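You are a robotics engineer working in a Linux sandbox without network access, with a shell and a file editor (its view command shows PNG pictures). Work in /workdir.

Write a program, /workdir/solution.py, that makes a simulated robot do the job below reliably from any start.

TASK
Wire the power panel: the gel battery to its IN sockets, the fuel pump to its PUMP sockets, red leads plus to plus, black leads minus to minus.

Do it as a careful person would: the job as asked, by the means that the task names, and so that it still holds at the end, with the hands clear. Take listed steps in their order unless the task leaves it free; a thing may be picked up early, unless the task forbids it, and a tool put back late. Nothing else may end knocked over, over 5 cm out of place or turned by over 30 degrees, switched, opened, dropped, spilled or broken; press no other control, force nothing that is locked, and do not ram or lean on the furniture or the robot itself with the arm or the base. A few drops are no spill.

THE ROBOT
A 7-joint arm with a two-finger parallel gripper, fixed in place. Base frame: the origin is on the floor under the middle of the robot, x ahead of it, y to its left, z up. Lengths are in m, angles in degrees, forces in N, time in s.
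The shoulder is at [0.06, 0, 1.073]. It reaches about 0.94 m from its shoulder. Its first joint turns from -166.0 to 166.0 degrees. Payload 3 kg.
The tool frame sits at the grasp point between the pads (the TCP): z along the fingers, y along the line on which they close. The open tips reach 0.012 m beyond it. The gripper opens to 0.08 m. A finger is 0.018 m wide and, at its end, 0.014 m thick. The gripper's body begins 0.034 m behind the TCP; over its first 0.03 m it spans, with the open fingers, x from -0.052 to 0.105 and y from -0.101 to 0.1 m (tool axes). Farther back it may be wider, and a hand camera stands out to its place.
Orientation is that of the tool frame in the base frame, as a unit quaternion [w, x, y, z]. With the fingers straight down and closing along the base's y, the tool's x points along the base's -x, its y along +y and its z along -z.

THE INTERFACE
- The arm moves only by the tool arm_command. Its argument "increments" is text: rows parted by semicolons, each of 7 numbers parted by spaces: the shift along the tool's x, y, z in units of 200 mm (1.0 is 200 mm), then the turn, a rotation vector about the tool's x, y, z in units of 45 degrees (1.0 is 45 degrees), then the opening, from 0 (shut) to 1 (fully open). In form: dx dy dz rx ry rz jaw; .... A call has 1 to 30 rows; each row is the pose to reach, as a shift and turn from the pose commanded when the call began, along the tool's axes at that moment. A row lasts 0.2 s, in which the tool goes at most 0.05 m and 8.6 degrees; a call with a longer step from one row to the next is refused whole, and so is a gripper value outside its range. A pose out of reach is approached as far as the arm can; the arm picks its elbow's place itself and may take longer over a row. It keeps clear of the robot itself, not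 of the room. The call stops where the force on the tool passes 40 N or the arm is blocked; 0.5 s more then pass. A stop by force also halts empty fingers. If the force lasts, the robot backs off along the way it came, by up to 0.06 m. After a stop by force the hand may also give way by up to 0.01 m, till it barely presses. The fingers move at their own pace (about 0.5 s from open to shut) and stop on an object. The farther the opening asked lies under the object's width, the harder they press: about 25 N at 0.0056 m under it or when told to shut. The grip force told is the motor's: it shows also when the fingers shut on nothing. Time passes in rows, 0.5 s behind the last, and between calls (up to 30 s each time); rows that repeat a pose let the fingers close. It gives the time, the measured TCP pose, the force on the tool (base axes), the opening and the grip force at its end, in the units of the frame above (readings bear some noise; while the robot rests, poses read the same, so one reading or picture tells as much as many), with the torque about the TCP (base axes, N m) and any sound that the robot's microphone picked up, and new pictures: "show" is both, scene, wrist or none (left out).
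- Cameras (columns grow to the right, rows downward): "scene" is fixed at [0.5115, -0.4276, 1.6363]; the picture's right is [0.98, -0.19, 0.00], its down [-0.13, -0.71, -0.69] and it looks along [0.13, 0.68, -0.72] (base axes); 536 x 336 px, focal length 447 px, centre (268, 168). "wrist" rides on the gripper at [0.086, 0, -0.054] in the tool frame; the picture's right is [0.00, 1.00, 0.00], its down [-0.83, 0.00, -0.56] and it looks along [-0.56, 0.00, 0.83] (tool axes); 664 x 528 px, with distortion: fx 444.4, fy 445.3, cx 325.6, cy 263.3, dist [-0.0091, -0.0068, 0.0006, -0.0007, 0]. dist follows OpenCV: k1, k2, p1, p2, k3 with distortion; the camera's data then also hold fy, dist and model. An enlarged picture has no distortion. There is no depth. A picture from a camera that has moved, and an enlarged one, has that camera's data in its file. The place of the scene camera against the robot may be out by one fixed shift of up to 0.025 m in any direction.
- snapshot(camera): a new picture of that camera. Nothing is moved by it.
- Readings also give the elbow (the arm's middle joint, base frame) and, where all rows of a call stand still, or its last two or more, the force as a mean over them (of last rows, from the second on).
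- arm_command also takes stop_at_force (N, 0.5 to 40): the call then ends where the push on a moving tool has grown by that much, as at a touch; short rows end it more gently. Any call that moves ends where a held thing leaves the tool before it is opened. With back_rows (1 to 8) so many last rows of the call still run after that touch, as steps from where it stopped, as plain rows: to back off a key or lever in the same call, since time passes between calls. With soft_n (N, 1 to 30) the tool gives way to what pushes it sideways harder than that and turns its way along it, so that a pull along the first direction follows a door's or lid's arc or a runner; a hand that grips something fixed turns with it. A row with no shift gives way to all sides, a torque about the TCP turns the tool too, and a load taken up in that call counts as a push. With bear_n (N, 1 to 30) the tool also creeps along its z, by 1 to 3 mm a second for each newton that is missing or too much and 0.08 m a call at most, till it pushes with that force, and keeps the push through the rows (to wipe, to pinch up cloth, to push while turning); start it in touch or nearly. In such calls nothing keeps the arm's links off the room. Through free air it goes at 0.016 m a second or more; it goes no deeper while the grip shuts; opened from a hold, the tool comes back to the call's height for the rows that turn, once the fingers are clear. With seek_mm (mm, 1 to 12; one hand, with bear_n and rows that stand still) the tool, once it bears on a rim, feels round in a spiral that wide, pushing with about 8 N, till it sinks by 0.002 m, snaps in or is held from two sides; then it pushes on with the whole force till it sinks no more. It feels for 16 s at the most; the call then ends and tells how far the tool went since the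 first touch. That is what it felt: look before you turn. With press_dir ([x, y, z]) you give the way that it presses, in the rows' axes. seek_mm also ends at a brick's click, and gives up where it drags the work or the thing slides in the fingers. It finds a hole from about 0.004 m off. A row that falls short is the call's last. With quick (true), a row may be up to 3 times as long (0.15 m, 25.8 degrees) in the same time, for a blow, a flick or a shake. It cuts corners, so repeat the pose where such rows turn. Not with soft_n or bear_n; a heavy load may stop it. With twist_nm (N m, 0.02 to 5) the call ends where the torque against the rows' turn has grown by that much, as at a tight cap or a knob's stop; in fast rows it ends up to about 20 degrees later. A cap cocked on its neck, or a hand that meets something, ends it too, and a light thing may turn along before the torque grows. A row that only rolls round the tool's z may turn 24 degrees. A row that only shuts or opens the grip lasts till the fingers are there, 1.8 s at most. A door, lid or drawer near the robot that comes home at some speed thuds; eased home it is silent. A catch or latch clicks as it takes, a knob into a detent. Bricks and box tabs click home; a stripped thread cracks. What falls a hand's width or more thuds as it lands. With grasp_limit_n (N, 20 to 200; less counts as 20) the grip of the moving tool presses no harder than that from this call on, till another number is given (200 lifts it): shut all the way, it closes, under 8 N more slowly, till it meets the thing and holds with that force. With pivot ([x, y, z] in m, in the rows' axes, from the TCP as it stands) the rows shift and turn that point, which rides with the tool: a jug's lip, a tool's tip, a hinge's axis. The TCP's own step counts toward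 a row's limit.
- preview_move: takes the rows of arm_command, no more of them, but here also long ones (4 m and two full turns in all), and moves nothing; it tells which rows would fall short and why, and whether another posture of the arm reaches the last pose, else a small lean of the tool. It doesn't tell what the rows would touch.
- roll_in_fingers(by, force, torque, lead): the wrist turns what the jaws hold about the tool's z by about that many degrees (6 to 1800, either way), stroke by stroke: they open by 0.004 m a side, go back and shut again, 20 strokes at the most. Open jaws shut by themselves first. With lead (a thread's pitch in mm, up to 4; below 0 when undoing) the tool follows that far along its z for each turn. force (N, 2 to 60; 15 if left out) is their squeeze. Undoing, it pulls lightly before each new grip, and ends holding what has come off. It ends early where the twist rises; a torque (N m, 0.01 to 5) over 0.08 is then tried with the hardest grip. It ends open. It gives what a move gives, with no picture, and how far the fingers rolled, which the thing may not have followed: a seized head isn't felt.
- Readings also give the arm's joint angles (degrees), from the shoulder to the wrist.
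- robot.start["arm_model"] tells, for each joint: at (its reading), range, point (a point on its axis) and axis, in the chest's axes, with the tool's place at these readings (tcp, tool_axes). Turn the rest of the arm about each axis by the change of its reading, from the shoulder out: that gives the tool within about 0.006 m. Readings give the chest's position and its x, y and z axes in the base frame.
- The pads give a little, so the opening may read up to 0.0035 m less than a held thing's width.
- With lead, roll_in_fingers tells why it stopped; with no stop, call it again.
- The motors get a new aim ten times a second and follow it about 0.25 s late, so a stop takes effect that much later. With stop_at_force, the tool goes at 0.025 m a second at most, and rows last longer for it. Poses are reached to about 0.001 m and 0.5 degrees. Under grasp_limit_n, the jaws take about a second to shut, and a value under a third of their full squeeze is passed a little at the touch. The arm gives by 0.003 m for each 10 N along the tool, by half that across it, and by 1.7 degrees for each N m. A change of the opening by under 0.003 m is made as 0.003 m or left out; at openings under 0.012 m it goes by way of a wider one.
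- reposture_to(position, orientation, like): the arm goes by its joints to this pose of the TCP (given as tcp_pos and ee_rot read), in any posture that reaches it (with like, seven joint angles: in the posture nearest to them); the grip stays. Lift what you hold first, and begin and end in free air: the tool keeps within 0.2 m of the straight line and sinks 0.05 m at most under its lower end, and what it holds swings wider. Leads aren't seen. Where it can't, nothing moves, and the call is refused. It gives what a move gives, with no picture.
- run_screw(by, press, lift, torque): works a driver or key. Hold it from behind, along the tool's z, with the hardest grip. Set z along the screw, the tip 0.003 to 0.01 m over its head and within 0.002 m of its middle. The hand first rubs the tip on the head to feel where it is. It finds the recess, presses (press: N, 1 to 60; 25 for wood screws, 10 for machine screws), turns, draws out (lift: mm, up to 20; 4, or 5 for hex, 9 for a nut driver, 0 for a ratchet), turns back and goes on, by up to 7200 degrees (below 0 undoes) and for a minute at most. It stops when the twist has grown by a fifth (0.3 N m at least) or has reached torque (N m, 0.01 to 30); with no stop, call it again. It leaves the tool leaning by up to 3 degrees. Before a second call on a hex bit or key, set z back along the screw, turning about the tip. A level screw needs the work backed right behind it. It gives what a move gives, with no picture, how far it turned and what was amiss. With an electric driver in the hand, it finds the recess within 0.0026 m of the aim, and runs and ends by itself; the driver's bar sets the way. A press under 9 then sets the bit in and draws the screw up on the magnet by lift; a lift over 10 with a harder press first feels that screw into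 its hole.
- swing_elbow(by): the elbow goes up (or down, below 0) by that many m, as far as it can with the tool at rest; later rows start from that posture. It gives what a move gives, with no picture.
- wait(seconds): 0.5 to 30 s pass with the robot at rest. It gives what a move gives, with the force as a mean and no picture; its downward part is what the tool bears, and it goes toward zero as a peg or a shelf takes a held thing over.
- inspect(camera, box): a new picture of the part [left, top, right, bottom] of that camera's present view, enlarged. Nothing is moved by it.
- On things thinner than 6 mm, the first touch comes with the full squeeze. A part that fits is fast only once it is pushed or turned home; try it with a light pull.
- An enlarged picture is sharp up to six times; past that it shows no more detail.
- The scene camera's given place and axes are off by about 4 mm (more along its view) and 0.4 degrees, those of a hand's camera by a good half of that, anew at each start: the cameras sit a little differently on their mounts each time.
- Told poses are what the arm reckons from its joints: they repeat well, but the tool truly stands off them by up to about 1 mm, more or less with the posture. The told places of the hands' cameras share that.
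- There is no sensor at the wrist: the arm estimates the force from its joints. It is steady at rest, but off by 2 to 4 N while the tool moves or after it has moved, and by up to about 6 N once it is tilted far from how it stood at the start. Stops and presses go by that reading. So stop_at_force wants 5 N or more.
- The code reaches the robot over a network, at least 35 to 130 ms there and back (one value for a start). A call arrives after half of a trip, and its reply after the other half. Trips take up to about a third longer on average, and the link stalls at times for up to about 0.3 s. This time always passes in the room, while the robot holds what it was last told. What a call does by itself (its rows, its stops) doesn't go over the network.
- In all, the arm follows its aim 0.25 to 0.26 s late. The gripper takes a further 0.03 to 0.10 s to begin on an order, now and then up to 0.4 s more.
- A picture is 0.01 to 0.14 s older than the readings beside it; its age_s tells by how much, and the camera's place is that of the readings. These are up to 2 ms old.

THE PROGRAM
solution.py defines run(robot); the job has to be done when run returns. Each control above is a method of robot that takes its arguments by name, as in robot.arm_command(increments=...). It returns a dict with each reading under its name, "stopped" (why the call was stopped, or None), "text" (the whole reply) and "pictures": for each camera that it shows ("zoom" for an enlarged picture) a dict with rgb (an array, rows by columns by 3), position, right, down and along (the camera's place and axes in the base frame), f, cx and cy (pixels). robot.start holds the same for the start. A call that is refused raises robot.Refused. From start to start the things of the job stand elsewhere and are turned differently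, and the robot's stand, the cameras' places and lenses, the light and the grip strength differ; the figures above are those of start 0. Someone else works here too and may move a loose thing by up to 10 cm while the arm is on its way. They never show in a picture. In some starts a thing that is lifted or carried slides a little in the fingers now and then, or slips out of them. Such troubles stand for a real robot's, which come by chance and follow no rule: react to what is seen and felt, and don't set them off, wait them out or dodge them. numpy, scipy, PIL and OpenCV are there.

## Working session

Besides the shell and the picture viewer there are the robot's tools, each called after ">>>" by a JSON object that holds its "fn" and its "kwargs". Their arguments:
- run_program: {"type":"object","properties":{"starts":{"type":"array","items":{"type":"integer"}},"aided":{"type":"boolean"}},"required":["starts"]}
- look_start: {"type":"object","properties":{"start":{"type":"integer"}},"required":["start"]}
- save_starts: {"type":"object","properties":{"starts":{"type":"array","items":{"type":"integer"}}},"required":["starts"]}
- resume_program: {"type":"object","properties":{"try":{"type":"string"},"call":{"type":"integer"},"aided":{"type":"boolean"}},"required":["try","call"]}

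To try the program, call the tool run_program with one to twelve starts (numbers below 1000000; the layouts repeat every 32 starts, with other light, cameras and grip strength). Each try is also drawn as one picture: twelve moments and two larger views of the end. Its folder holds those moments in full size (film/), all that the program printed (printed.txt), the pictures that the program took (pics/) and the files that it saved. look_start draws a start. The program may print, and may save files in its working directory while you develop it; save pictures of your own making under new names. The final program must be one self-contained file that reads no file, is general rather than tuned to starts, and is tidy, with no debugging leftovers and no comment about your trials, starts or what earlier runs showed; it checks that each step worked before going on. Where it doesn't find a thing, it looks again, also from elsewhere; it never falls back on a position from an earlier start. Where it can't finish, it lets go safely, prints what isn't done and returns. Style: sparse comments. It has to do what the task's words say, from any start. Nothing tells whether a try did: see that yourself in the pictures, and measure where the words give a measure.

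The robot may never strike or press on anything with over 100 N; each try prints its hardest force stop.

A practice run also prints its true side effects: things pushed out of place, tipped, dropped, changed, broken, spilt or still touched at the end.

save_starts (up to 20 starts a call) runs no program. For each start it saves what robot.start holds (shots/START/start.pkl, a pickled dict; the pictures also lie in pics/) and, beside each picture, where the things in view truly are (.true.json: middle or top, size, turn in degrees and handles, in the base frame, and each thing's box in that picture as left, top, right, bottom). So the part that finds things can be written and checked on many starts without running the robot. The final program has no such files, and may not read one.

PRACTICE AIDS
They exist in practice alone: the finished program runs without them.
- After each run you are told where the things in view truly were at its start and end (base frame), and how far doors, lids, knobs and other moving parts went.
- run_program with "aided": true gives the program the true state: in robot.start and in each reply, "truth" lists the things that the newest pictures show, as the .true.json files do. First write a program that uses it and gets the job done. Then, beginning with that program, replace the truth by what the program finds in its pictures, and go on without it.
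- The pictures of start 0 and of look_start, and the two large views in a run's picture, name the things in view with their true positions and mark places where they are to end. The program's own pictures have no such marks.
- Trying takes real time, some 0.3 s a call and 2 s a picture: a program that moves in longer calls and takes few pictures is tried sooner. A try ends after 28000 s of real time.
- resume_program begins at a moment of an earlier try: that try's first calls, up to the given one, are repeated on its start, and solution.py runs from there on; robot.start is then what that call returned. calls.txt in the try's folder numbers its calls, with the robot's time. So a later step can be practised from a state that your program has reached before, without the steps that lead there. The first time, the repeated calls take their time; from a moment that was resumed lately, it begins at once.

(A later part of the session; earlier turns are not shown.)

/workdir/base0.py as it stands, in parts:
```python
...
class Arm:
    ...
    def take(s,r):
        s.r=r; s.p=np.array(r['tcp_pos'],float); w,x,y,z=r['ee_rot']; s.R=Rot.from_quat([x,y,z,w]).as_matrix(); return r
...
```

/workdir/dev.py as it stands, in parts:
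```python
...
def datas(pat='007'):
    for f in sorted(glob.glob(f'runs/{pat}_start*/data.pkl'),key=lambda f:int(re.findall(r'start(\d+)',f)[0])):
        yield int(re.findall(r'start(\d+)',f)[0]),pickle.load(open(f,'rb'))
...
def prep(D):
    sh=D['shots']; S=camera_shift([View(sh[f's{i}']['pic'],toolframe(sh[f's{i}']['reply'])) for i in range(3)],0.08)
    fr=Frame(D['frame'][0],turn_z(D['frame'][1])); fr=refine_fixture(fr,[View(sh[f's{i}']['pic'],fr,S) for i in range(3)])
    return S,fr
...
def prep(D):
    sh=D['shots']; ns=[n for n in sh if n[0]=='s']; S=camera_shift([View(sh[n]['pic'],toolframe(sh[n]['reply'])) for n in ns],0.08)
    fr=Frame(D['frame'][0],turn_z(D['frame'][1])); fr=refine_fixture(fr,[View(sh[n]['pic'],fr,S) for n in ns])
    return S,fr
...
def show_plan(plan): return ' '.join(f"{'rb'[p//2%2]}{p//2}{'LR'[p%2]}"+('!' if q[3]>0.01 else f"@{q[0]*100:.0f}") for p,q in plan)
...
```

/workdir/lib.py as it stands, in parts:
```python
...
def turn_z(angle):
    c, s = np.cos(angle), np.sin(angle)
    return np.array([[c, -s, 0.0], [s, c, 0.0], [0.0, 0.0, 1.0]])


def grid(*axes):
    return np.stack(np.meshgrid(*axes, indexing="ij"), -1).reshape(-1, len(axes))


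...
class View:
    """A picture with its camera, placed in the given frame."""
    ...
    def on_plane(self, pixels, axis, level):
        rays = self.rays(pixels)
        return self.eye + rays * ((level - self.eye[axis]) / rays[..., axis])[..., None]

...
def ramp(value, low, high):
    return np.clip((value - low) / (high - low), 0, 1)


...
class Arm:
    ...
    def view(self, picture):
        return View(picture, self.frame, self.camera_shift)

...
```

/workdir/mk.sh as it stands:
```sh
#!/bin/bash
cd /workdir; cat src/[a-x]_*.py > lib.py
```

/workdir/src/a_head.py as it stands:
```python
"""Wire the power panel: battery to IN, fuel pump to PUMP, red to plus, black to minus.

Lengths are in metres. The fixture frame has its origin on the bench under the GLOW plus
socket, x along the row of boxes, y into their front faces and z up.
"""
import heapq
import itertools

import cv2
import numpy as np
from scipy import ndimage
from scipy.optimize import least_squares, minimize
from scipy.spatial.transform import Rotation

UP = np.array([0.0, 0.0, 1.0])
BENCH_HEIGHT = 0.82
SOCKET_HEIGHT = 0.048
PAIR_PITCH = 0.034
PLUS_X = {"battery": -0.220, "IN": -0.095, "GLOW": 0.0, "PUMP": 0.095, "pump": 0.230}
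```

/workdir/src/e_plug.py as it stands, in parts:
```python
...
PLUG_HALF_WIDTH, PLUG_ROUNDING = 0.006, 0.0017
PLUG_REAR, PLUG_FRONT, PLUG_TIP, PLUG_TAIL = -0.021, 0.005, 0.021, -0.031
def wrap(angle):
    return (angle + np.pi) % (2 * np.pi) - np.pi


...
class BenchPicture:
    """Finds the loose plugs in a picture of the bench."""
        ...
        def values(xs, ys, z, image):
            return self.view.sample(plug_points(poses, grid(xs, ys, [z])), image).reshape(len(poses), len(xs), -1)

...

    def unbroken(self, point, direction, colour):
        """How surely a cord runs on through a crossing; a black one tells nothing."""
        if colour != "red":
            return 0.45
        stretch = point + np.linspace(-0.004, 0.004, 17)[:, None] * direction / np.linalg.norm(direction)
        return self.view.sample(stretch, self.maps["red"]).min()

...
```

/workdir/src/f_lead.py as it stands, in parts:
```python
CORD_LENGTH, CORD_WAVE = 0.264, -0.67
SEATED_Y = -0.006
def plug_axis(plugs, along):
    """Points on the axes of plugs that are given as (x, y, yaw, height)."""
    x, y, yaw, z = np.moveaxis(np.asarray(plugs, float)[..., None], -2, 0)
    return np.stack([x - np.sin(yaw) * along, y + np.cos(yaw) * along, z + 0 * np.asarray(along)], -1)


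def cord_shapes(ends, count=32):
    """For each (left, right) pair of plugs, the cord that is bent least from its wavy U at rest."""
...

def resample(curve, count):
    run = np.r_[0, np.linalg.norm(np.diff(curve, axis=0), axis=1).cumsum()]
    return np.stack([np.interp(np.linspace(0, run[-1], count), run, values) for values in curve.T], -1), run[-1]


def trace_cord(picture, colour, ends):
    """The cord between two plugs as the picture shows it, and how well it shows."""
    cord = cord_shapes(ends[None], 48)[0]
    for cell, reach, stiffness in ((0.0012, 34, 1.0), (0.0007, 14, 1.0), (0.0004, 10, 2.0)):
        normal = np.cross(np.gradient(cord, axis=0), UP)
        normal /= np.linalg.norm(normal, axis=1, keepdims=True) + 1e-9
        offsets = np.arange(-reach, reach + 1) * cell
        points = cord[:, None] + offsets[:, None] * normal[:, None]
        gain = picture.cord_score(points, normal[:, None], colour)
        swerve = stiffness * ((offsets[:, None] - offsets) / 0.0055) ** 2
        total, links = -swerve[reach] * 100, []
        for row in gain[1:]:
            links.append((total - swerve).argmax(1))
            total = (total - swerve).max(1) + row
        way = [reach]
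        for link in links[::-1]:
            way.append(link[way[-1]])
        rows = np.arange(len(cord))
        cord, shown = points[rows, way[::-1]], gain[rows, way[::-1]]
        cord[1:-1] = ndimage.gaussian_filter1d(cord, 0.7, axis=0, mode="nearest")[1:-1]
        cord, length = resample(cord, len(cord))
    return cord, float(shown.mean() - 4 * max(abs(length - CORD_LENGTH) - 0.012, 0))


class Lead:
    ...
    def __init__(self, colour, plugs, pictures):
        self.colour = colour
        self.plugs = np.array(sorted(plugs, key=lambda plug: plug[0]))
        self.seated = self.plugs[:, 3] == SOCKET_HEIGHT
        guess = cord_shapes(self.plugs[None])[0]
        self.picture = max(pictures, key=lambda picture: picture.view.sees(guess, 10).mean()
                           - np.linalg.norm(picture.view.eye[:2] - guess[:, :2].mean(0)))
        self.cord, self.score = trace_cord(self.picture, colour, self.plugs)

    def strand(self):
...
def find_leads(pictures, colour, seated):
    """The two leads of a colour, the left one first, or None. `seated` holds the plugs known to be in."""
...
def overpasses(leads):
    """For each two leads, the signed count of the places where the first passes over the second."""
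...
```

View /workdir/v/a.png

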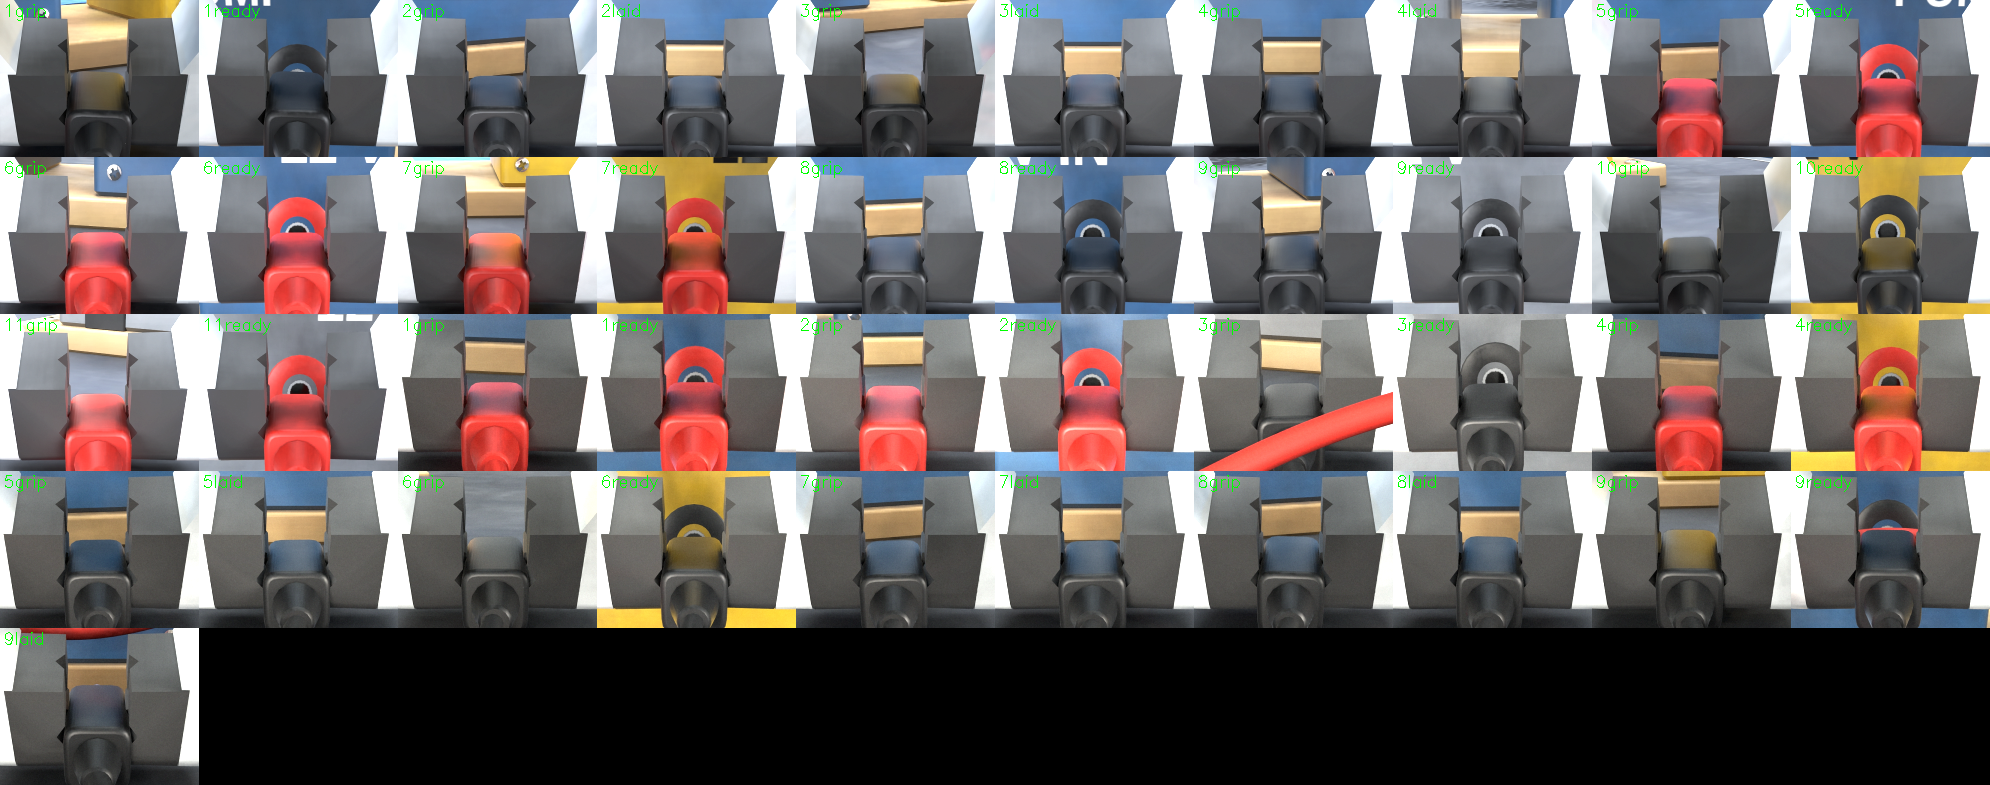

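```bash
cd /workdir && cat > src/g_plan.py <<'E'


HAND_TILT = np.radians(21)
GRIP_BACK, GRIP_HEIGHT, CORD_GRIP_HEIGHT, FINGER = 0.013, 0.0165, 0.0148, 0.014
LAY_Y = -0.06
HAND_POINTS = np.vstack([
    grid([-0.03, -0.01, 0.01, 0.03], np.linspace(-0.103, 0.103, 21), [-0.034, -0.06, -0.09]),
    grid([-0.052], [-0.03, 0, 0.03], [-0.042, -0.078]),
    grid([0.065, 0.085, 0.105], np.linspace(-0.024, 0.024, 5), [-0.048, -0.09]),
    grid([-0.009, 0.009], [-0.027, -0.013, 0.013, 0.027], [0.012, -0.01]),
])


def hand_axes(yaw=0.0, tilt=HAND_TILT):
    """Tool axes in the fixture frame: fingers down and leant forward by `tilt`, camera behind them."""
    s, c = np.sin(tilt), np.cos(tilt)
    return turn_z(yaw) @ np.array([[0, -1, 0], [-c, 0, s], [-s, 0, -c]])


def hand_hits(grip):
    """Whether the hand at a grip (x, y, yaw, height, gap) would hit the boxes, and a plug in each socket."""
    x, y, z = (grip[[0, 1, 3]] + HAND_POINTS @ hand_axes(grip[2]).T).T
    boxes = (np.abs(x) < 0.308) & (y > -0.003) & (z < 0.112) | (np.abs(x) < 0.328) & (y > -0.011) & (z < 0.011)
    plugs = (np.abs(x - SOCKET_X[:, None]) < 0.012) & (y > -0.031) & (y < 0) & (np.abs(z - SOCKET_HEIGHT) < 0.008)
    return boxes.any(), plugs.any(1)


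def body_grips(plugs, skew=0.0):
    """Grips on the bodies of plugs, with the hand turned against them by `skew`."""
    x, y, _ = np.moveaxis(plug_axis(plugs, [-GRIP_BACK])[..., 0, :], -1, 0)
    gap = 2 * PLUG_HALF_WIDTH / np.cos(skew) + 0.018 * np.abs(np.tan(skew)) + 0.009
    return np.stack(np.broadcast_arrays(x, y, plugs[..., 2] + skew, GRIP_HEIGHT, gap), -1)


def grip_choices(lead, end):
    """Grips on a plug's body or on the cord behind it, their costs, and which are firm enough to plug it in."""
    skews = np.radians([0, -7, 7, -14, 14, -21, 21])
    grips, costs = list(body_grips(lead.plugs[end], skews)), list(2 * skews ** 2)
    cord = resample(lead.cord[::1 - 2 * end], 33)[0]
    for k, skew in itertools.product((2, 4, 6, 8), (0, -0.5, 0.5)):
        dx, dy, _ = cord[k - 1] - cord[k + 1]
        grips.append([*cord[k, :2], np.arctan2(-dx, dy) + skew, CORD_GRIP_HEIGHT, 0.018 + 0.012 * abs(skew)])
        costs.append(1.3 + 0.08 * k + abs(skew))
    grips, costs = np.array(grips), np.array(costs)
    backward = np.abs(wrap(grips[:, 2])) > np.radians(95)
    grips[:, 2] = wrap(grips[:, 2] + np.pi * backward)
    return grips, costs, (grips[:, 3] == GRIP_HEIGHT) & ~backward


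def lead_points(ends, cords):
    """Points along whole leads, as (x, y, height, radius)."""
    bodies = plug_axis(ends, [0.018, 0.009, 0.001, -0.008, -0.017, -0.026])
    points = np.concatenate([bodies[:, 0], cords, bodies[:, 1, ::-1]], 1)
    radii = np.array([0.002, 0.002, 0.006, 0.006, 0.006, 0.004])
    radii = np.r_[radii, np.full(cords.shape[1], 0.002), radii[::-1]]
    return np.concatenate([points, radii[:, None] + 0 * points[..., :1]], -1)


def offsets_from(poses, points):
    dx, dy, yaw = points[..., 0] - poses[..., :1], points[..., 1] - poses[..., 1:2], poses[..., 2:3]
    return dx * np.cos(yaw) + dy * np.sin(yaw), dy * np.cos(yaw) - dx * np.sin(yaw)


def snag_risk(grips, points, margin):
    """Cost of what lies or hangs where the fingers come down."""
    across, along = offsets_from(grips, points)
    height, radius = points[..., 2], points[..., 3]
    along = along + (height - GRIP_HEIGHT) * np.tan(HAND_TILT)
    depth = radius + np.minimum(grips[..., 4:] / 2 + FINGER - np.abs(across), 0.011 - np.abs(along))
    raised = ramp(height, 0.008, 0.016)
    weight = np.where(radius > 0.003, 12, 3 + raised)
    return (weight * (0.25 * ramp(depth, -margin - 0.008 * raised, 0) ** 2 + 0.75 * ramp(depth, -0.002, 0.005))).max(-1)


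def hook_risk(plugs, points):
    """Cost of raised cords above a plug's pin and body."""
    across, along = offsets_from(plugs, points)
    depth = np.minimum(0.008 - np.abs(across), 0.021 - np.abs(along))
    return (0.8 * ramp(points[..., 2], 0.008, 0.016) * ramp(depth, -0.012, -0.002)).max(-1)


def way_in(grip, plug, points):
    """Where beside a grip to come down and go up, so that no raised cord gets between the fingers or onto the pin."""
    raised = np.vstack([points[points[:, 2] > 0.012], [9, 9, 0, 0]])
    shifts = grid(np.arange(-4, 5) * 0.012, np.arange(-4, 1) * 0.012, [0]) @ turn_z(grip[2]).T
    grips, plugs = grip + np.pad(shifts, ((0, 0), (0, 2))), plug[:3] + shifts
    costs = snag_risk(grips, raised, 0.004) + 3 * hook_risk(plugs, raised) + 15 * np.linalg.norm(shifts, axis=1)
    return shifts[np.argmin(costs + [50 * hand_hits(other)[0] for other in grips])]


class Planner:
    """Beam search for an order of moves that keeps cords out of the fingers and leaves no leads hooked together.

    A move puts one plug in its socket or lays it down on one of a row of spots. Each plug's
    places are numbered: where it is now, the spots, its socket.
    """

    def __init__(self, leads):
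        spots = grid(np.arange(-0.36, 0.37, 0.02), [LAY_Y], [0], [PLUG_HALF_WIDTH])
        plugs = np.concatenate([lead.plugs for lead in leads])
        self.places = np.array([[plug, *spots, [x, SEATED_Y, 0, SOCKET_HEIGHT]] for plug, x in zip(plugs, SOCKET_X)])
        self.home = len(spots) + 1
        self.start = np.where(plugs[:, 3] == SOCKET_HEIGHT, self.home, 0)
        self.passes = overpasses(leads)
        self.fronts = plug_axis(self.places, [PLUG_FRONT])[..., 0, 0]
        self.grips, self.grip_costs, self.firm = map(np.array, zip(*(grip_choices(leads[p // 2], p % 2) for p in range(8))))
        hits = [[hand_hits(grip) for grip in grips] for grips in self.grips]
        self.grip_costs += [[50 * boxes for boxes, _ in row] for row in hits]
        self.blocked = 12.0 * np.array([[seated for _, seated in row] for row in hits])
        size = self.home + 1
        self.strain = np.full((4, 2, size, size), np.inf)
        self.spot_risk = np.zeros((4, size, size, 8, size), np.float32)
        self.grip_risk = np.zeros((4, size, size) + self.grip_costs.shape, np.float32)
        for i, lead in enumerate(leads):
            self.tabulate(i, lead)
        self.to_go = np.array([self.cost_alone(i) for i in range(4)])

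    def tabulate(self, i, lead):
        """For each way in which a lead may lie: the cost of getting it so, and how it hinders each plug."""
        a, b = grid(*[np.arange(self.home + 1)] * 2).T
        ends = np.stack([self.places[2 * i, a], self.places[2 * i + 1, b]], 1)
        span = np.diff(plug_axis(ends, [-0.015])[:, :, 0, :2], axis=1)[:, 0]
        gap, length = span[:, 0], np.linalg.norm(span, axis=1)
        now = (a == self.start[2 * i]) & (b == self.start[2 * i + 1])
        keep = (gap > 0.02) & (length < 0.225) | now
        a, b, ends, gap, length, now = (values[keep] for values in (a, b, ends, gap, length, now))
        for end, (own, other) in enumerate(((a, b), (b, a))):
            limit = np.where(other == self.home, 0.16, 0.148)
            self.strain[i, end, a, b] = (np.maximum(length - limit, 0) / 0.025) ** 2 + (np.maximum(0.07 - gap, 0) / 0.035) ** 2
            # A loose plug turns outward as the cord is stretched, and inward as it is squeezed.
            swing = 7 * (gap - np.where(own == 0, gap[now], 0.115)) * (own != self.home)
            ends[:, end, 2] += (1 - 2 * end) * np.clip(swing, -0.5, 0.7)
        cords = cord_shapes(ends)
        cords[now] = resample(lead.cord, cords.shape[1])[0]
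        points = lead_points(ends, cords)
        spots = self.places[0, 1:-1, None]
        on_spots = (snag_risk(body_grips(spots), points, 0.016) + hook_risk(spots, points)).T
        for p in range(8):
            others = points
            if p // 2 == i:
                own, others = ((a, points[:, 19:]), (b, points[:, :-19]))[p % 2]
                self.spot_risk[i, a, b, p, own] = snag_risk(body_grips(ends[:, p % 2]), others, 0.008) * (own != self.home)
            else:
                self.spot_risk[i, a, b, p, 1:-1] = on_spots
            self.grip_risk[i, a, b, p] = (snag_risk(self.grips[p, :, None], others, 0.006) + hook_risk(self.places[p, 0], others)).T

    def cost_alone(self, i):
        """Cost of plugging in one lead from each way in which it may lie, if there were no others."""
        a, b = np.indices(self.strain.shape[2:])
        cost = np.full(a.shape, 99.0)
        for _ in range(12):
            cost[-1, -1] = 0
            for end, own in enumerate((a, b)):
                p = 2 * i + end
                grips, spot = self.grip_costs[p] + self.grip_risk[i, :, :, p], self.spot_risk[i, a, b, p, own]
                after = cost + self.strain[i, end]
                lay = np.where(own == 0, grips.min(-1), spot) + np.delete(after, [0, -1], end).min(end, keepdims=True)
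                plug_in = np.where(own == 0, (grips + 99 * ~self.firm[p]).min(-1), spot) + after.take([-1], end)
                cost = np.minimum(cost, np.where(own == self.home, 99, 1 + np.minimum(lay, plug_in)))
        return cost

    def grip_table(self, states, p):
        """Cost of each grip on a plug that hasn't been moved yet."""
        return (self.grip_costs[p] + (states == self.home) @ self.blocked[p].T
                + sum(self.grip_risk[i, states[:, 2 * i], states[:, 2 * i + 1], p] for i in range(4)))

    def hindrance(self, states, p, firm=False):
        cost = sum(self.spot_risk[i, states[:, 2 * i], states[:, 2 * i + 1], p, states[:, p]] for i in range(4))
        unmoved = states[:, p] == 0
        cost[unmoved] = (self.grip_table(states[unmoved], p) + 99 * firm * ~self.firm[p]).min(1)
        return cost

    def moves(self, states, passes, p):
        """Where one plug can go from each state: the parent's number, the new state and passes, and the cost."""
        i, end = divmod(p, 2)
        strain = self.strain[i, 0].T[states[:, p + 1]] if end == 0 else self.strain[i, 1][states[:, p - 1]]
        allowed = np.isfinite(strain) & (states[:, p, None] != self.home)
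        allowed[:, 0] = False
        parent, place = np.nonzero(allowed)
        old, new, passes, plugged = states[parent], states[parent], passes[parent], place == self.home
        new[:, p] = place
        cost = np.where(plugged, self.hindrance(states, p, True)[parent], self.hindrance(states, p)[parent])
        cost += 1 + strain[parent, place] + 0.7 * self.hindrance(new, p)
        before, after = self.fronts[p, old[:, p]], self.fronts[p, place]
        cost += np.abs(after - before)
        for j in set(range(4)) - {i}:
            under, hooked = passes[:, j, i] != 0, passes[:, j, i] * passes[:, i, j] != 0
            if i // 2 != j // 2:
                cost += 0.3 * under + plugged * (0.7 * under + 3 * hooked)
            left, right = self.fronts[2 * j, old[:, 2 * j]], self.fronts[2 * j + 1, old[:, 2 * j + 1]]
            for sign, x in ((-1, before), (1, after)):
                passes[:, i, j] += sign * (1 - 2 * end) * ((x > left).astype(int) - (x > right))
        return parent, new, passes, cost

    def estimate(self, states, passes):
        """Cost still to come, apart from hindrances; in a finished state, the cost of what is left tangled."""
        total = sum(self.to_go[i, states[:, 2 * i], states[:, 2 * i + 1]] for i in range(4))
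        done = (states == self.home).reshape(-1, 4, 2).all(-1)
        for i, j in itertools.permutations(range(4), 2):
            if i // 2 != j // 2:
                total += np.abs(passes[:, i, j]) * np.where(done[:, i], 30, 1.5)
            else:
                total += 0.75 * (passes[:, i, j] * passes[:, j, i] != 0)
        return total

    def plan(self, reluctance, width=2500):
        """The cheapest moves found, each as a plug's number and its new pose. `reluctance` adds to the first move's cost."""
        states, passes, costs, routes = self.start[None], self.passes[None], np.zeros(1), np.zeros((1, 0, 2), int)
        best_cost, best_route = np.inf, []
        mix = np.random.default_rng(0).integers(1, 2 ** 40, 24)
        while len(states) and routes.shape[1] < 28:
            options = [self.moves(states, passes, p) for p in range(8)]
            moved = np.concatenate([np.full(len(option[0]), p) for p, option in enumerate(options)])
            parent, states, passes, extra = map(np.concatenate, zip(*options))
            costs = costs[parent] + extra + reluctance[moved] * (routes.shape[1] == 0)
            totals = costs + self.estimate(states, passes)
            order = np.argsort(totals)[:8 * width]
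            order = order[totals[order] < best_cost]
            keys = np.c_[states[order], passes[order].reshape(-1, 16)] @ mix
            order = order[np.sort(np.unique(keys, return_index=True)[1])]
            outlook = totals[order] + 0.6 * sum(np.minimum(self.hindrance(states[order], p, True), 4) for p in range(8))
            order = order[np.argsort(outlook)[:width]]
            states, passes, costs, totals = states[order], passes[order], costs[order], totals[order]
            step = np.c_[moved[order], states[np.arange(len(order)), moved[order]]]
            routes = np.concatenate([routes[parent[order]], step[:, None]], 1)
            for k in np.flatnonzero((states == self.home).all(1))[:1]:
                best_cost, best_route = totals[k], routes[k]
        if best_cost == np.inf and len(routes):
            best_route = routes[0]
        self.cost = best_cost
        return [(p, self.places[p, place]) for p, place in best_route]

    def best_grip(self, p, firm, reluctance):
        return int(np.argmin(self.grip_table(self.start[None], p)[0] + 99 * firm * ~self.firm[p] + reluctance))
E
python3 - <<'E'
s=open('src/a_head.py').read()
s=s.replace('import heapq\n','').replace('from scipy import ndimage\n','from scipy import ndimage, sparse\n').replace('least_squares, minimize','least_squares').replace('from scipy.spatial','from scipy.sparse.csgraph import dijkstra\nfrom scipy.spatial')
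s+='''# Leads are numbered red, black on the battery's side, then red, black on the pump's side; plugs are 2 * lead + (0 left, 1 right).
COLOURS = ("red", "black", "red", "black")
SOCKET_X = np.array([PLUS_X[name] + shift for pair in (("battery", "IN"), ("PUMP", "pump"))
                     for shift in (0, PAIR_PITCH) for name in pair])
'''
open('src/a_head.py','w').write(s)
s=open('src/f_lead.py').read()
a=s.index('    rise = '); b=s.index('def resample')
s=s[:a]+'''    return np.concatenate([flat.swapaxes(1, 2), cord_heights(ends, s)[..., None]], -1)


def cord_heights(ends, s):
    """Height along cords: they stand out stiffly from a plug that is in its socket, and else lie on the bench."""
    lifts = [(ends[..., end, 3:] == SOCKET_HEIGHT) * np.interp(run, [0, 0.25, 0.62, 0.76], [0.045, 0.034, 0.021, 0])
             for end, run in enumerate((s, 1 - s))]
    return 0.003 + np.hypot(*lifts)


'''+s[b:]
a=s.index('def trace_cord'); b=s.index('    for cell, reach')
s=s[:a]+'''def cheapest_way(picture, colour, ends):
    """A first guess at a cord of any shape: the way from plug to plug that keeps best to cord-like pixels."""
    cost = 1.03 - picture.cord_map(colour)[::2, ::2]
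    index = np.arange(cost.size).reshape(cost.shape)
    steps = [(0, 1), (1, 0), (1, 1), (1, -1)]
    source = np.tile(index[1:-1, 1:-1].ravel(), len(steps))
    target = np.concatenate([np.roll(index, np.negative(step), (0, 1))[1:-1, 1:-1].ravel() for step in steps])
    weight = (cost.flat[source] + cost.flat[target]) * np.repeat(np.hypot(*np.transpose(steps)), len(source) // len(steps))
    pixels = np.clip(picture.view.pixels(plug_axis(ends, [PLUG_TAIL])[:, 0]) / 2, 1, np.array(cost.shape[::-1]) - 2)
    first, last = index[tuple(np.round(pixels).astype(int).T[::-1])]
    _, previous = dijkstra(sparse.csr_matrix((weight, (source, target)), (cost.size,) * 2), False, last, True)
    way = [first]
    while previous[way[-1]] >= 0:
        way.append(previous[way[-1]])
    way = resample(2.0 * np.transpose(np.unravel_index(way, cost.shape)[::-1]), 49)[0]
    way[1:-1] = ndimage.gaussian_filter1d(way, 1.0, axis=0, mode="nearest")[1:-1]
    return picture.view.on_plane(way, 2, cord_heights(ends, np.linspace(0, 1, len(way))))


def trace_cord(picture, colour, cord):
    """How well a cord near the guessed one shows in the picture, and its course."""
'''+s[b:]
s=s.replace("    return cord, float(shown.mean() - 4 * max(abs(length - CORD_LENGTH) - 0.012, 0))","    return float(shown.mean() - 4 * max(abs(length - CORD_LENGTH) - 0.012, 0)), cord")
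s=s.replace('guess = cord_shapes(self.plugs[None])[0]','guess = cord_shapes(self.plugs[None], 48)[0]')
s=s.replace('''        self.cord, self.score = trace_cord(self.picture, colour, self.plugs)
''','''        self.score, self.cord = trace_cord(self.picture, colour, guess)
        if self.score < 0.8:
            score, cord = trace_cord(self.picture, colour, cheapest_way(self.picture, colour, self.plugs))
            if score - 0.1 > self.score:
                self.score, self.cord = score - 0.1, cord
''')
open('src/f_lead.py','w').write(s)
s=open('src/e_plug.py').read()
b=s.index('    def unbroken')
s=s[:b]+'''    def cord_map(self, colour):
        if colour == "red":
            return self.red
        return ramp(cv2.morphologyEx(self.dark, cv2.MORPH_BLACKHAT, np.ones((13, 13))), 0.05, 0.25)

'''+s[b:]
open('src/e_plug.py','w').write(s)
E
./mk.sh
cat >> dev.py <<'E'
def seated_of(D,colour): return [np.array([D['sockets'][p,0],SEATED_Y,0,SOCKET_HEIGHT]) for p in np.flatnonzero(D['filled']) if COLOURS[p//2]==colour]
def leads_of(D):
    B=[BenchPicture(p['view']) for p in D['survey']]; r,b=[find_leads(B,c,seated_of(D,c)) for c in ('red','black')]
    L=[r[0],b[0],r[1],b[1]] if r and b else None
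    D['leads']=L and [dict(cord=l.cord,plugs=l.plugs) for l in L]; return L
E
cat > t_plan.py <<'E'
from dev import *
def go(n,L):
    t=time.time(); P=Planner(L); t1=time.time(); pl=P.plan(np.zeros(8)); t2=time.time(); p,q=pl[0]; g=P.best_grip(p,q[3]>0.01,0)
    pts=lead_points(np.array([l.plugs for l in L]),np.array([resample(l.cord,33)[0] for l in L])).reshape(-1,4)
    print(n,[round(l.score,2) for l in L],f'{t1-t:.1f}+{t2-t1:.1f}s',len(pl),round(P.cost,1),'g',g,way_in(P.grips[p,g],P.places[p,0],pts)[:2]*1000,show_plan(pl))
for run,k in (('009_start7',5),('009_start7',8),('009_start7',9),('009_start3',3),('009_start3',8),('009_start0',14),('009_start0',20)):
    go((run[4:],k),leads_of(step(run,k)))
for s,D in datas('008'):
    S,fr=prep(D)
    pics=[BenchPicture(View(D['shots'][n]['pic'],fr,S)) for n in ('t0','t1','t2')]
    r,b=find_leads(pics,'red',[]),find_leads(pics,'black',[]); go(s,[r[0],b[0],r[1],b[1]])
E
python3 t_plan.py
```

```text
('start7', 5) [1.0, 0.81, 1.0, 0.92] 0.5+0.2s 4 7.0 g 3 [-11.801  -2.174] r0L! b3R! b3L! b1R!
('start7', 8) [1.0, 0.83, 1.0, 0.84] 0.3+0.0s 3 5.0 g 3 [-11.801  -2.174] r0L! b3L! b1R!
('start7', 9) [1.0, 0.82, 0.9, 0.84] 0.3+0.0s 3 5.4 g 3 [-11.801  -2.174] r0L! b3L! b1R!
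('start3', 3) [1.0, 0.92, 0.99, 0.98] 0.3+0.9s 13 22.6 g 0 [0. 0.] r2R@10 b1L@-14 r2L@6 r2R@18 b1R! r2L! r2R! b3R! b1L! b3L! r0L@-26 r0R! r0L!
('start3', 8) [1.0, 0.96, 1.0, 0.97] 0.3+0.8s 10 16.0 g 0 [0. 0.] r2R@14 b1R@4 r2L! r2R! b1R! b1L! b3R! r0R! b3L! r0L!
('start0', 14) [1.0, 0.87, 0.97, 0.84] 0.3+0.0s 2 2.5 g 0 [0. 0.] b1R! r0L!
('start0', 20) [1.0, 0.89, 0.97, 0.84] 0.4+0.0s 2 2.6 g 1 [-11.403  -3.739] r0L! b1R!
0 [1.0, 0.97, 0.99, 0.97] 0.2+0.9s 13 18.4 g 0 [0. 0.] b1R@-10 r2L@2 r2R@18 r2L! b3R@28 b3L! r2R! b3R! b1L! r0L@-26 b1R! r0R! r0L!
2 [0.99, 0.99, 0.99, 0.99] 0.3+0.7s 10 13.4 g 0 [0. 0.] r0L@-24 r2L! r0R! b3L@20 b1R! r2R! b1L! r0L! b3R! b3L!
3 [1.0, 0.94, 0.98, 0.98] 0.3+1.6s 19 28.9 g 0 [0. 0.] b1R@6 r2R@18 r0L@-30 r0R@-16 r0L! b3R! r2L@12 b1L@-10 b1R@-6 r2L@4 r2R@16 b3L! r2L@0 b1R@6 r2L! r2R! b1R! b1L! r0R!
4 [1.0, 0.97, 1.0, 0.98] 0.2+0.6s 11 13.5 g 0 [0. 0.] b3L@22 r2L! r0L@-28 b3R! b3L! r2R! r0R@-12 b1L! r0L! r0R! b1R!
5 [0.99, 0.96, 0.99, 0.99] 0.3+1.0s 12 15.7 g 0 [0. 0.] r2R@10 r2L@4 r2R@18 b3R@28 b1R! b3L! r0L! r2L! r0R! r2R! b3R! b1L!
7 [1.0, 0.91, 1.0, 0.93] 0.3+0.6s 8 9.8 g 0 [0. 0.] r0R! b3R! r2L! r2R! b1L! r0L! b1R! b3L!
8 [0.99, 0.91, 1.0, 0.98] 0.3+0.8s 10 12.7 g 0 [0. 0.] r2L@2 b1R! r2R@16 b1L! b3R! b3L! r2L! r2R! r0L! r0R!
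9 [0.99, 0.95, 0.99, 0.99] 0.2+0.6s 11 13.5 g 0 [0. 0.] b1R! r0L@-24 b1L! b3R@36 b3L@20 r2L! r2R! r0R! b3R! r0L! b3L!
11 [0.99, 0.94, 0.98, 0.98] 0.2+0.7s 13 18.5 g 0 [0. 0.] r0L@-30 b3R! b1R@6 r0R@-16 r2R@16 b3L! r2L! r2R! b1L@-10 r0L! b1R! b1L! r0R!
12 [1.0, 0.99, 1.0, 0.97] 0.2+0.6s 10 12.2 g 0 [0. 0.] b1R! r0R@-16 b1L! b3R! r2L@2 b3L! r0L! r2L! r0R! r2R!
13 [0.99, 0.96, 0.99, 0.98] 0.2+0.5s 9 12.6 g 0 [0. 0.] r2L! r2R! r0L@-24 b1R! b1L! r0R! b3R! b3L! r0L!
14 [0.99, 0.98, 0.91, 0.96] 0.2+0.7s 11 13.8 g 2 [0. 0.] b1L@-4 b3L! r0R! b1R@2 b1L@-14 r2L! b1R! r2R! b1L! r0L! b3R!
```

```bash
cd /workdir && ls && wc -l src/*.py && cat mk.sh && cat src/a_head.py src/b_cam.py src/c_fix.py src/d_ring.py
```

```text
S0.npy
base0.py
cam0.py
dev.py
devrun.py
e1.py
e2.py
e3.py
e4.py
e5.py
lib.py
mk.sh
mont.py
pics
runs
sheet.py
shifts.npy
shots
solution.py
src
start0
t0.py
t1.py
t_lead.py
t_plan.py
t_plug.py
v
   24 src/a_head.py
   81 src/b_cam.py
   47 src/c_fix.py
   72 src/d_ring.py
  147 src/e_plug.py
  153 src/f_lead.py
  234 src/g_plan.py
   56 src/m_arm.py
  129 src/n_job.py
  943 total
#!/bin/bash
cd /workdir; cat src/[a-x]_*.py > lib.py
"""Wire the power panel: battery to IN, fuel pump to PUMP, red to plus, black to minus.

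Lengths are in metres. The fixture frame has its origin on the bench under the GLOW plus
socket, x along the row of boxes, y into their front faces and z up.
"""
import itertools

import cv2
import numpy as np
from scipy import ndimage, sparse
from scipy.optimize import least_squares
from scipy.sparse.csgraph import dijkstra
from scipy.spatial.transform import Rotation

UP = np.array([0.0, 0.0, 1.0])
BENCH_HEIGHT = 0.82
SOCKET_HEIGHT = 0.048
PAIR_PITCH = 0.034
PLUS_X = {"battery": -0.220, "IN": -0.095, "GLOW": 0.0, "PUMP": 0.095, "pump": 0.230}

# Leads are numbered red, black on the battery's side, then red, black on the pump's side; plugs are 2 * lead + (0 left, 1 right).
COLOURS = ("red", "black", "red", "black")
SOCKET_X = np.array([PLUS_X[name] + shift for pair in (("battery", "IN"), ("PUMP", "pump"))
                     for shift in (0, PAIR_PITCH) for name in pair])

def turn_z(angle):
    c, s = np.cos(angle), np.sin(angle)
    return np.array([[c, -s, 0.0], [s, c, 0.0], [0.0, 0.0, 1.0]])


def grid(*axes):
    return np.stack(np.meshgrid(*axes, indexing="ij"), -1).reshape(-1, len(axes))


class Frame:
    def __init__(self, origin=(0.0, 0.0, 0.0), axes=np.eye(3)):
        self.origin, self.axes = np.array(origin, float), axes

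    def local(self, point):
        return (np.asarray(point, float) - self.origin) @ self.axes

    def world(self, point):
        return self.origin + np.asarray(point, float) @ self.axes.T


class View:
    """A picture with its camera, placed in the given frame."""

    def __init__(self, picture, frame=Frame(), shift=(0.0, 0.0, 0.0)):
        self.picture = picture
        self.rgb = np.asarray(picture["rgb"], np.float32)
        u, _, vt = np.linalg.svd(np.array([picture[k] for k in ("right", "down", "along")], float))
        self.axes = u @ vt @ frame.axes
        self.eye = frame.local(picture["position"]) + np.asarray(shift) @ self.axes
        self.focal = np.array([picture["f"], picture.get("fy", picture["f"])])
        self.centre = np.array([picture["cx"], picture["cy"]])
        self.dist = np.array(picture.get("dist", np.zeros(5)), float)

    def pixels(self, points):
        q = (np.asarray(points, float) - self.eye) @ self.axes.T
        depth = np.maximum(q[..., 2], 1e-3)
        x, y = q[..., 0] / depth, q[..., 1] / depth
        r2 = np.minimum(x * x + y * y, 2.0)
        k1, k2, p1, p2, k3 = self.dist
        gain = 1 + r2 * (k1 + r2 * (k2 + r2 * k3))
        xd = x * gain + 2 * p1 * x * y + p2 * (r2 + 2 * x * x)
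        yd = y * gain + p1 * (r2 + 2 * y * y) + 2 * p2 * x * y
        return np.stack([xd, yd], -1) * self.focal + self.centre

    def rays(self, pixels):
        matrix = np.array([[self.focal[0], 0, self.centre[0]], [0, self.focal[1], self.centre[1]], [0, 0, 1]])
        flat = cv2.undistortPoints(np.array(pixels, float).reshape(-1, 1, 2), matrix, self.dist).reshape(-1, 2)
        return (np.c_[flat, np.ones(len(flat))] @ self.axes).reshape(np.shape(pixels)[:-1] + (3,))

    def on_plane(self, pixels, axis, level):
        rays = self.rays(pixels)
        return self.eye + rays * ((level - self.eye[axis]) / rays[..., axis])[..., None]

    def sees(self, points, margin=0):
        px = self.pixels(points)
        return np.all((px >= margin) & (px <= np.array(self.rgb.shape[1::-1]) - 1 - margin), -1)

    def sample(self, points, image=None):
        return pick(self.rgb if image is None else image, self.pixels(points))


def pick(image, pixels):
    """Bilinear values of an image at any array of pixels."""
    flat = np.clip(pixels, -10, 4000).astype(np.float32).reshape(-1, 2)
    rows = np.pad(flat, ((0, -len(flat) % 512), (0, 0))).reshape(-1, 512, 2)
    values = cv2.remap(image, rows, None, cv2.INTER_LINEAR, borderMode=cv2.BORDER_REPLICATE)
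    return values.reshape((-1,) + image.shape[2:])[:len(flat)].reshape(pixels.shape[:-1] + image.shape[2:])


def blur(image, sigma):
    return cv2.GaussianBlur(image, (0, 0), sigma)


def ramp(value, low, high):
    return np.clip((value - low) / (high - low), 0, 1)


def redness(rgb):
    return (rgb[..., 0] - np.maximum(rgb[..., 1], rgb[..., 2])) / (rgb[..., 0] + 25)


def find_fixture(view):
    """Rough frame of the row of boxes, from the yellow pump and the blue panel beside it."""
    rgb = blur(view.rgb, 0.8)
    red, green, blue = np.moveaxis(rgb, -1, 0)
    top = rgb.max(-1) + 20
    yellow = ramp((green - blue) / top, 0.3, 0.45) * ramp(green / (red + 1), 0.62, 0.72)
    navy = ramp((blue - red) / top, 0.15, 0.35)
    plain = 1 - ramp(np.ptp(rgb, axis=-1) / top, 0.15, 0.3)
    wood = ramp((red - blue) / top, 0.15, 0.3)
    maps = [blur(m, 1.0) for m in (yellow, navy, plain, wood)]
    heights = [0.02, 0.05, 0.08]
    parts = [
        (0, grid(np.linspace(0.198, 0.293, 6), [0], heights), 2.0),
        (1, grid(np.linspace(-0.116, 0.151, 12), [0], heights), 2.0),
        (2, grid(np.linspace(-0.11, 0.145, 10), [0.012, 0.045], [0.097]), 1.0),
        (2, grid(np.linspace(0.205, 0.285, 4), [0.012, 0.035], [0.097]), 0.5),
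        (2, grid(np.linspace(-0.295, -0.16, 6), [0], heights), 0.5),
        (2, grid(np.linspace(-0.12, 0.3, 12), [-0.022], [0]), 1.0),
        (3, grid(np.linspace(-0.31, 0.31, 14), [-0.005], [0.006]), 0.5),
    ]

    def best_of(poses):
        cos, sin = np.cos(poses[:, 2:]), np.sin(poses[:, 2:])
        total = np.zeros(len(poses))
        for index, points, weight in parts:
            x, y, z = points.T
            world = np.stack([poses[:, :1] + cos * x - sin * y, poses[:, 1:2] + sin * x + cos * y,
                              np.tile(BENCH_HEIGHT + z, (len(poses), 1))], -1)
            total += weight * (view.sample(world, maps[index]) * view.sees(world)).mean(1)
        facing = (poses[:, 1] - view.eye[1]) * cos[:, 0] - (poses[:, 0] - view.eye[0]) * sin[:, 0] > 0
        total *= facing / sum(weight for *_, weight in parts)
        return total.max(), poses[total.argmax()]

    count, _, stats, centres = cv2.connectedComponentsWithStats((yellow > 0.5).astype(np.uint8))
    found = []
    for k in sorted(range(1, count), key=lambda k: -stats[k, cv2.CC_STAT_AREA])[:4]:
        pump = view.on_plane(centres[k], 2, BENCH_HEIGHT + 0.055)
        if np.hypot(*pump[:2]) > 1.3:
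            continue
        dx, dy, yaw = grid(np.arange(0.215, 0.28, 0.01), np.arange(-0.02, 0.041, 0.01), np.radians(np.arange(0, 360, 2))).T
        poses = np.c_[pump[0] - np.cos(yaw) * dx + np.sin(yaw) * dy, pump[1] - np.sin(yaw) * dx - np.cos(yaw) * dy, yaw]
        steps = np.arange(-4, 5)
        found.append(best_of(best_of(poses)[1] + grid(steps * 0.003, steps * 0.003, steps * 0.008)))
    score, pose = max(found, key=lambda item: item[0], default=(0, None))
    return (Frame([pose[0], pose[1], BENCH_HEIGHT], turn_z(pose[2])), score) if score > 0.7 else (None, score)


def peak(scores):
    """Place of the highest score, to a fraction of a cell."""
    index = np.array(np.unravel_index(scores.argmax(), scores.shape))
    place = index.astype(float)
    for axis, step in enumerate(np.eye(scores.ndim, dtype=int)):
        if 0 < index[axis] < scores.shape[axis] - 1:
            before, middle, after = (scores[tuple(index + k * step)] for k in (-1, 0, 1))
            place[axis] += 0.5 * (before - after) / min(before - 2 * middle + after, -1e-9)
    return place


def find_ring(view, image, guess, reach, bands, cell):
    """Middle of the pattern of (inner radius, outer radius, value) bands near `guess` on the front face."""
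    half = round(1.25 * bands[-1][1] / cell)
    span = half + round(reach / cell)
    radius = np.hypot(*np.ogrid[-half:half + 1, -half:half + 1]) * cell
    template = sum(value * ((radius >= inner) & (radius < outer)) for inner, outer, value in bands)
    steps = np.arange(-span, span + 1) * cell
    patch = view.sample(guess + grid(steps, [0], steps).reshape(len(steps), len(steps), 3), image)
    scores = cv2.matchTemplate(patch, blur(template.astype(np.float32), 1.5), cv2.TM_CCOEFF_NORMED)
    dx, dz = (peak(scores) - (span - half)) * cell
    centre = guess + [dx, 0, dz]
    return centre if scores.max() > 0.68 and view.sees(centre, 25) else None


def refine_fixture(frame, views):
    """Fixture frame fitted to the red rings, or None if too few of them show."""
    seen = []
    for view in views:
        red = redness(view.rgb)
        for x in PLUS_X.values():
            ring = np.array([x, 0, SOCKET_HEIGHT])
            centre = find_ring(view, red, ring, 0.035, [(0.0045, 0.009, 1)], 0.0003) if view.sees(ring) else None
            if centre is not None:
                seen.append((view, ring, view.pixels(centre)))
    if len({ring[0] for _, ring, _ in seen}) < 4:
        return None

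    def errors(q):
        return np.concatenate([view.pixels(q[:3] + turn_z(q[3]) @ ring) - pixel for view, ring, pixel in seen])

    fit = least_squares(errors, np.zeros(4), loss="soft_l1", x_scale=0.01)
    return Frame(frame.world(fit.x[:3]), frame.axes @ turn_z(fit.x[3])) if np.median(np.abs(fit.fun)) < 2 else None


def find_hole(view, guess):
    return find_ring(view, view.rgb.mean(-1), guess, 0.004, [(0, 0.0023, -0.8), (0.0025, 0.0032, 1)], 0.0001)


def camera_shift(views, gap):
    """Error of the hand camera's told place, from the edges between the white fingers and their pads.

    The views are given in the tool frame.
    """
    slope = sum(cv2.Sobel(blur(np.log(view.rgb.mean(-1) + 20), 1.0), cv2.CV_32F, 1, 0) for view in views)
    edge = np.r_[grid([0.009], [gap / 2 + 0.0094], np.linspace(-0.004, 0.007, 16)),
                 grid(np.linspace(-0.003, 0.007, 16), [gap / 2 + 0.008], [-0.0062])]
    points, side = np.r_[edge, edge * [1, -1, 1]], np.repeat([1, -1], len(edge))
    view = views[0]

    def contrast(shifts, image):
        return (view.sample(points - (shifts @ view.axes)[..., None, :], image) * side).mean(-1)

    across, along = np.arange(-14, 15) * 0.0005, np.arange(-28, 29) * 0.0005
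    shifts = grid(across, across, along)
    best = shifts[contrast(shifts, blur(slope, 1.5)).argmax()]
    for step in (0.0002, 0.00004):
        shifts = best + grid(*[np.arange(-6, 7) * step] * 3)
        best = shifts[contrast(shifts, slope).argmax()]
    return best
```

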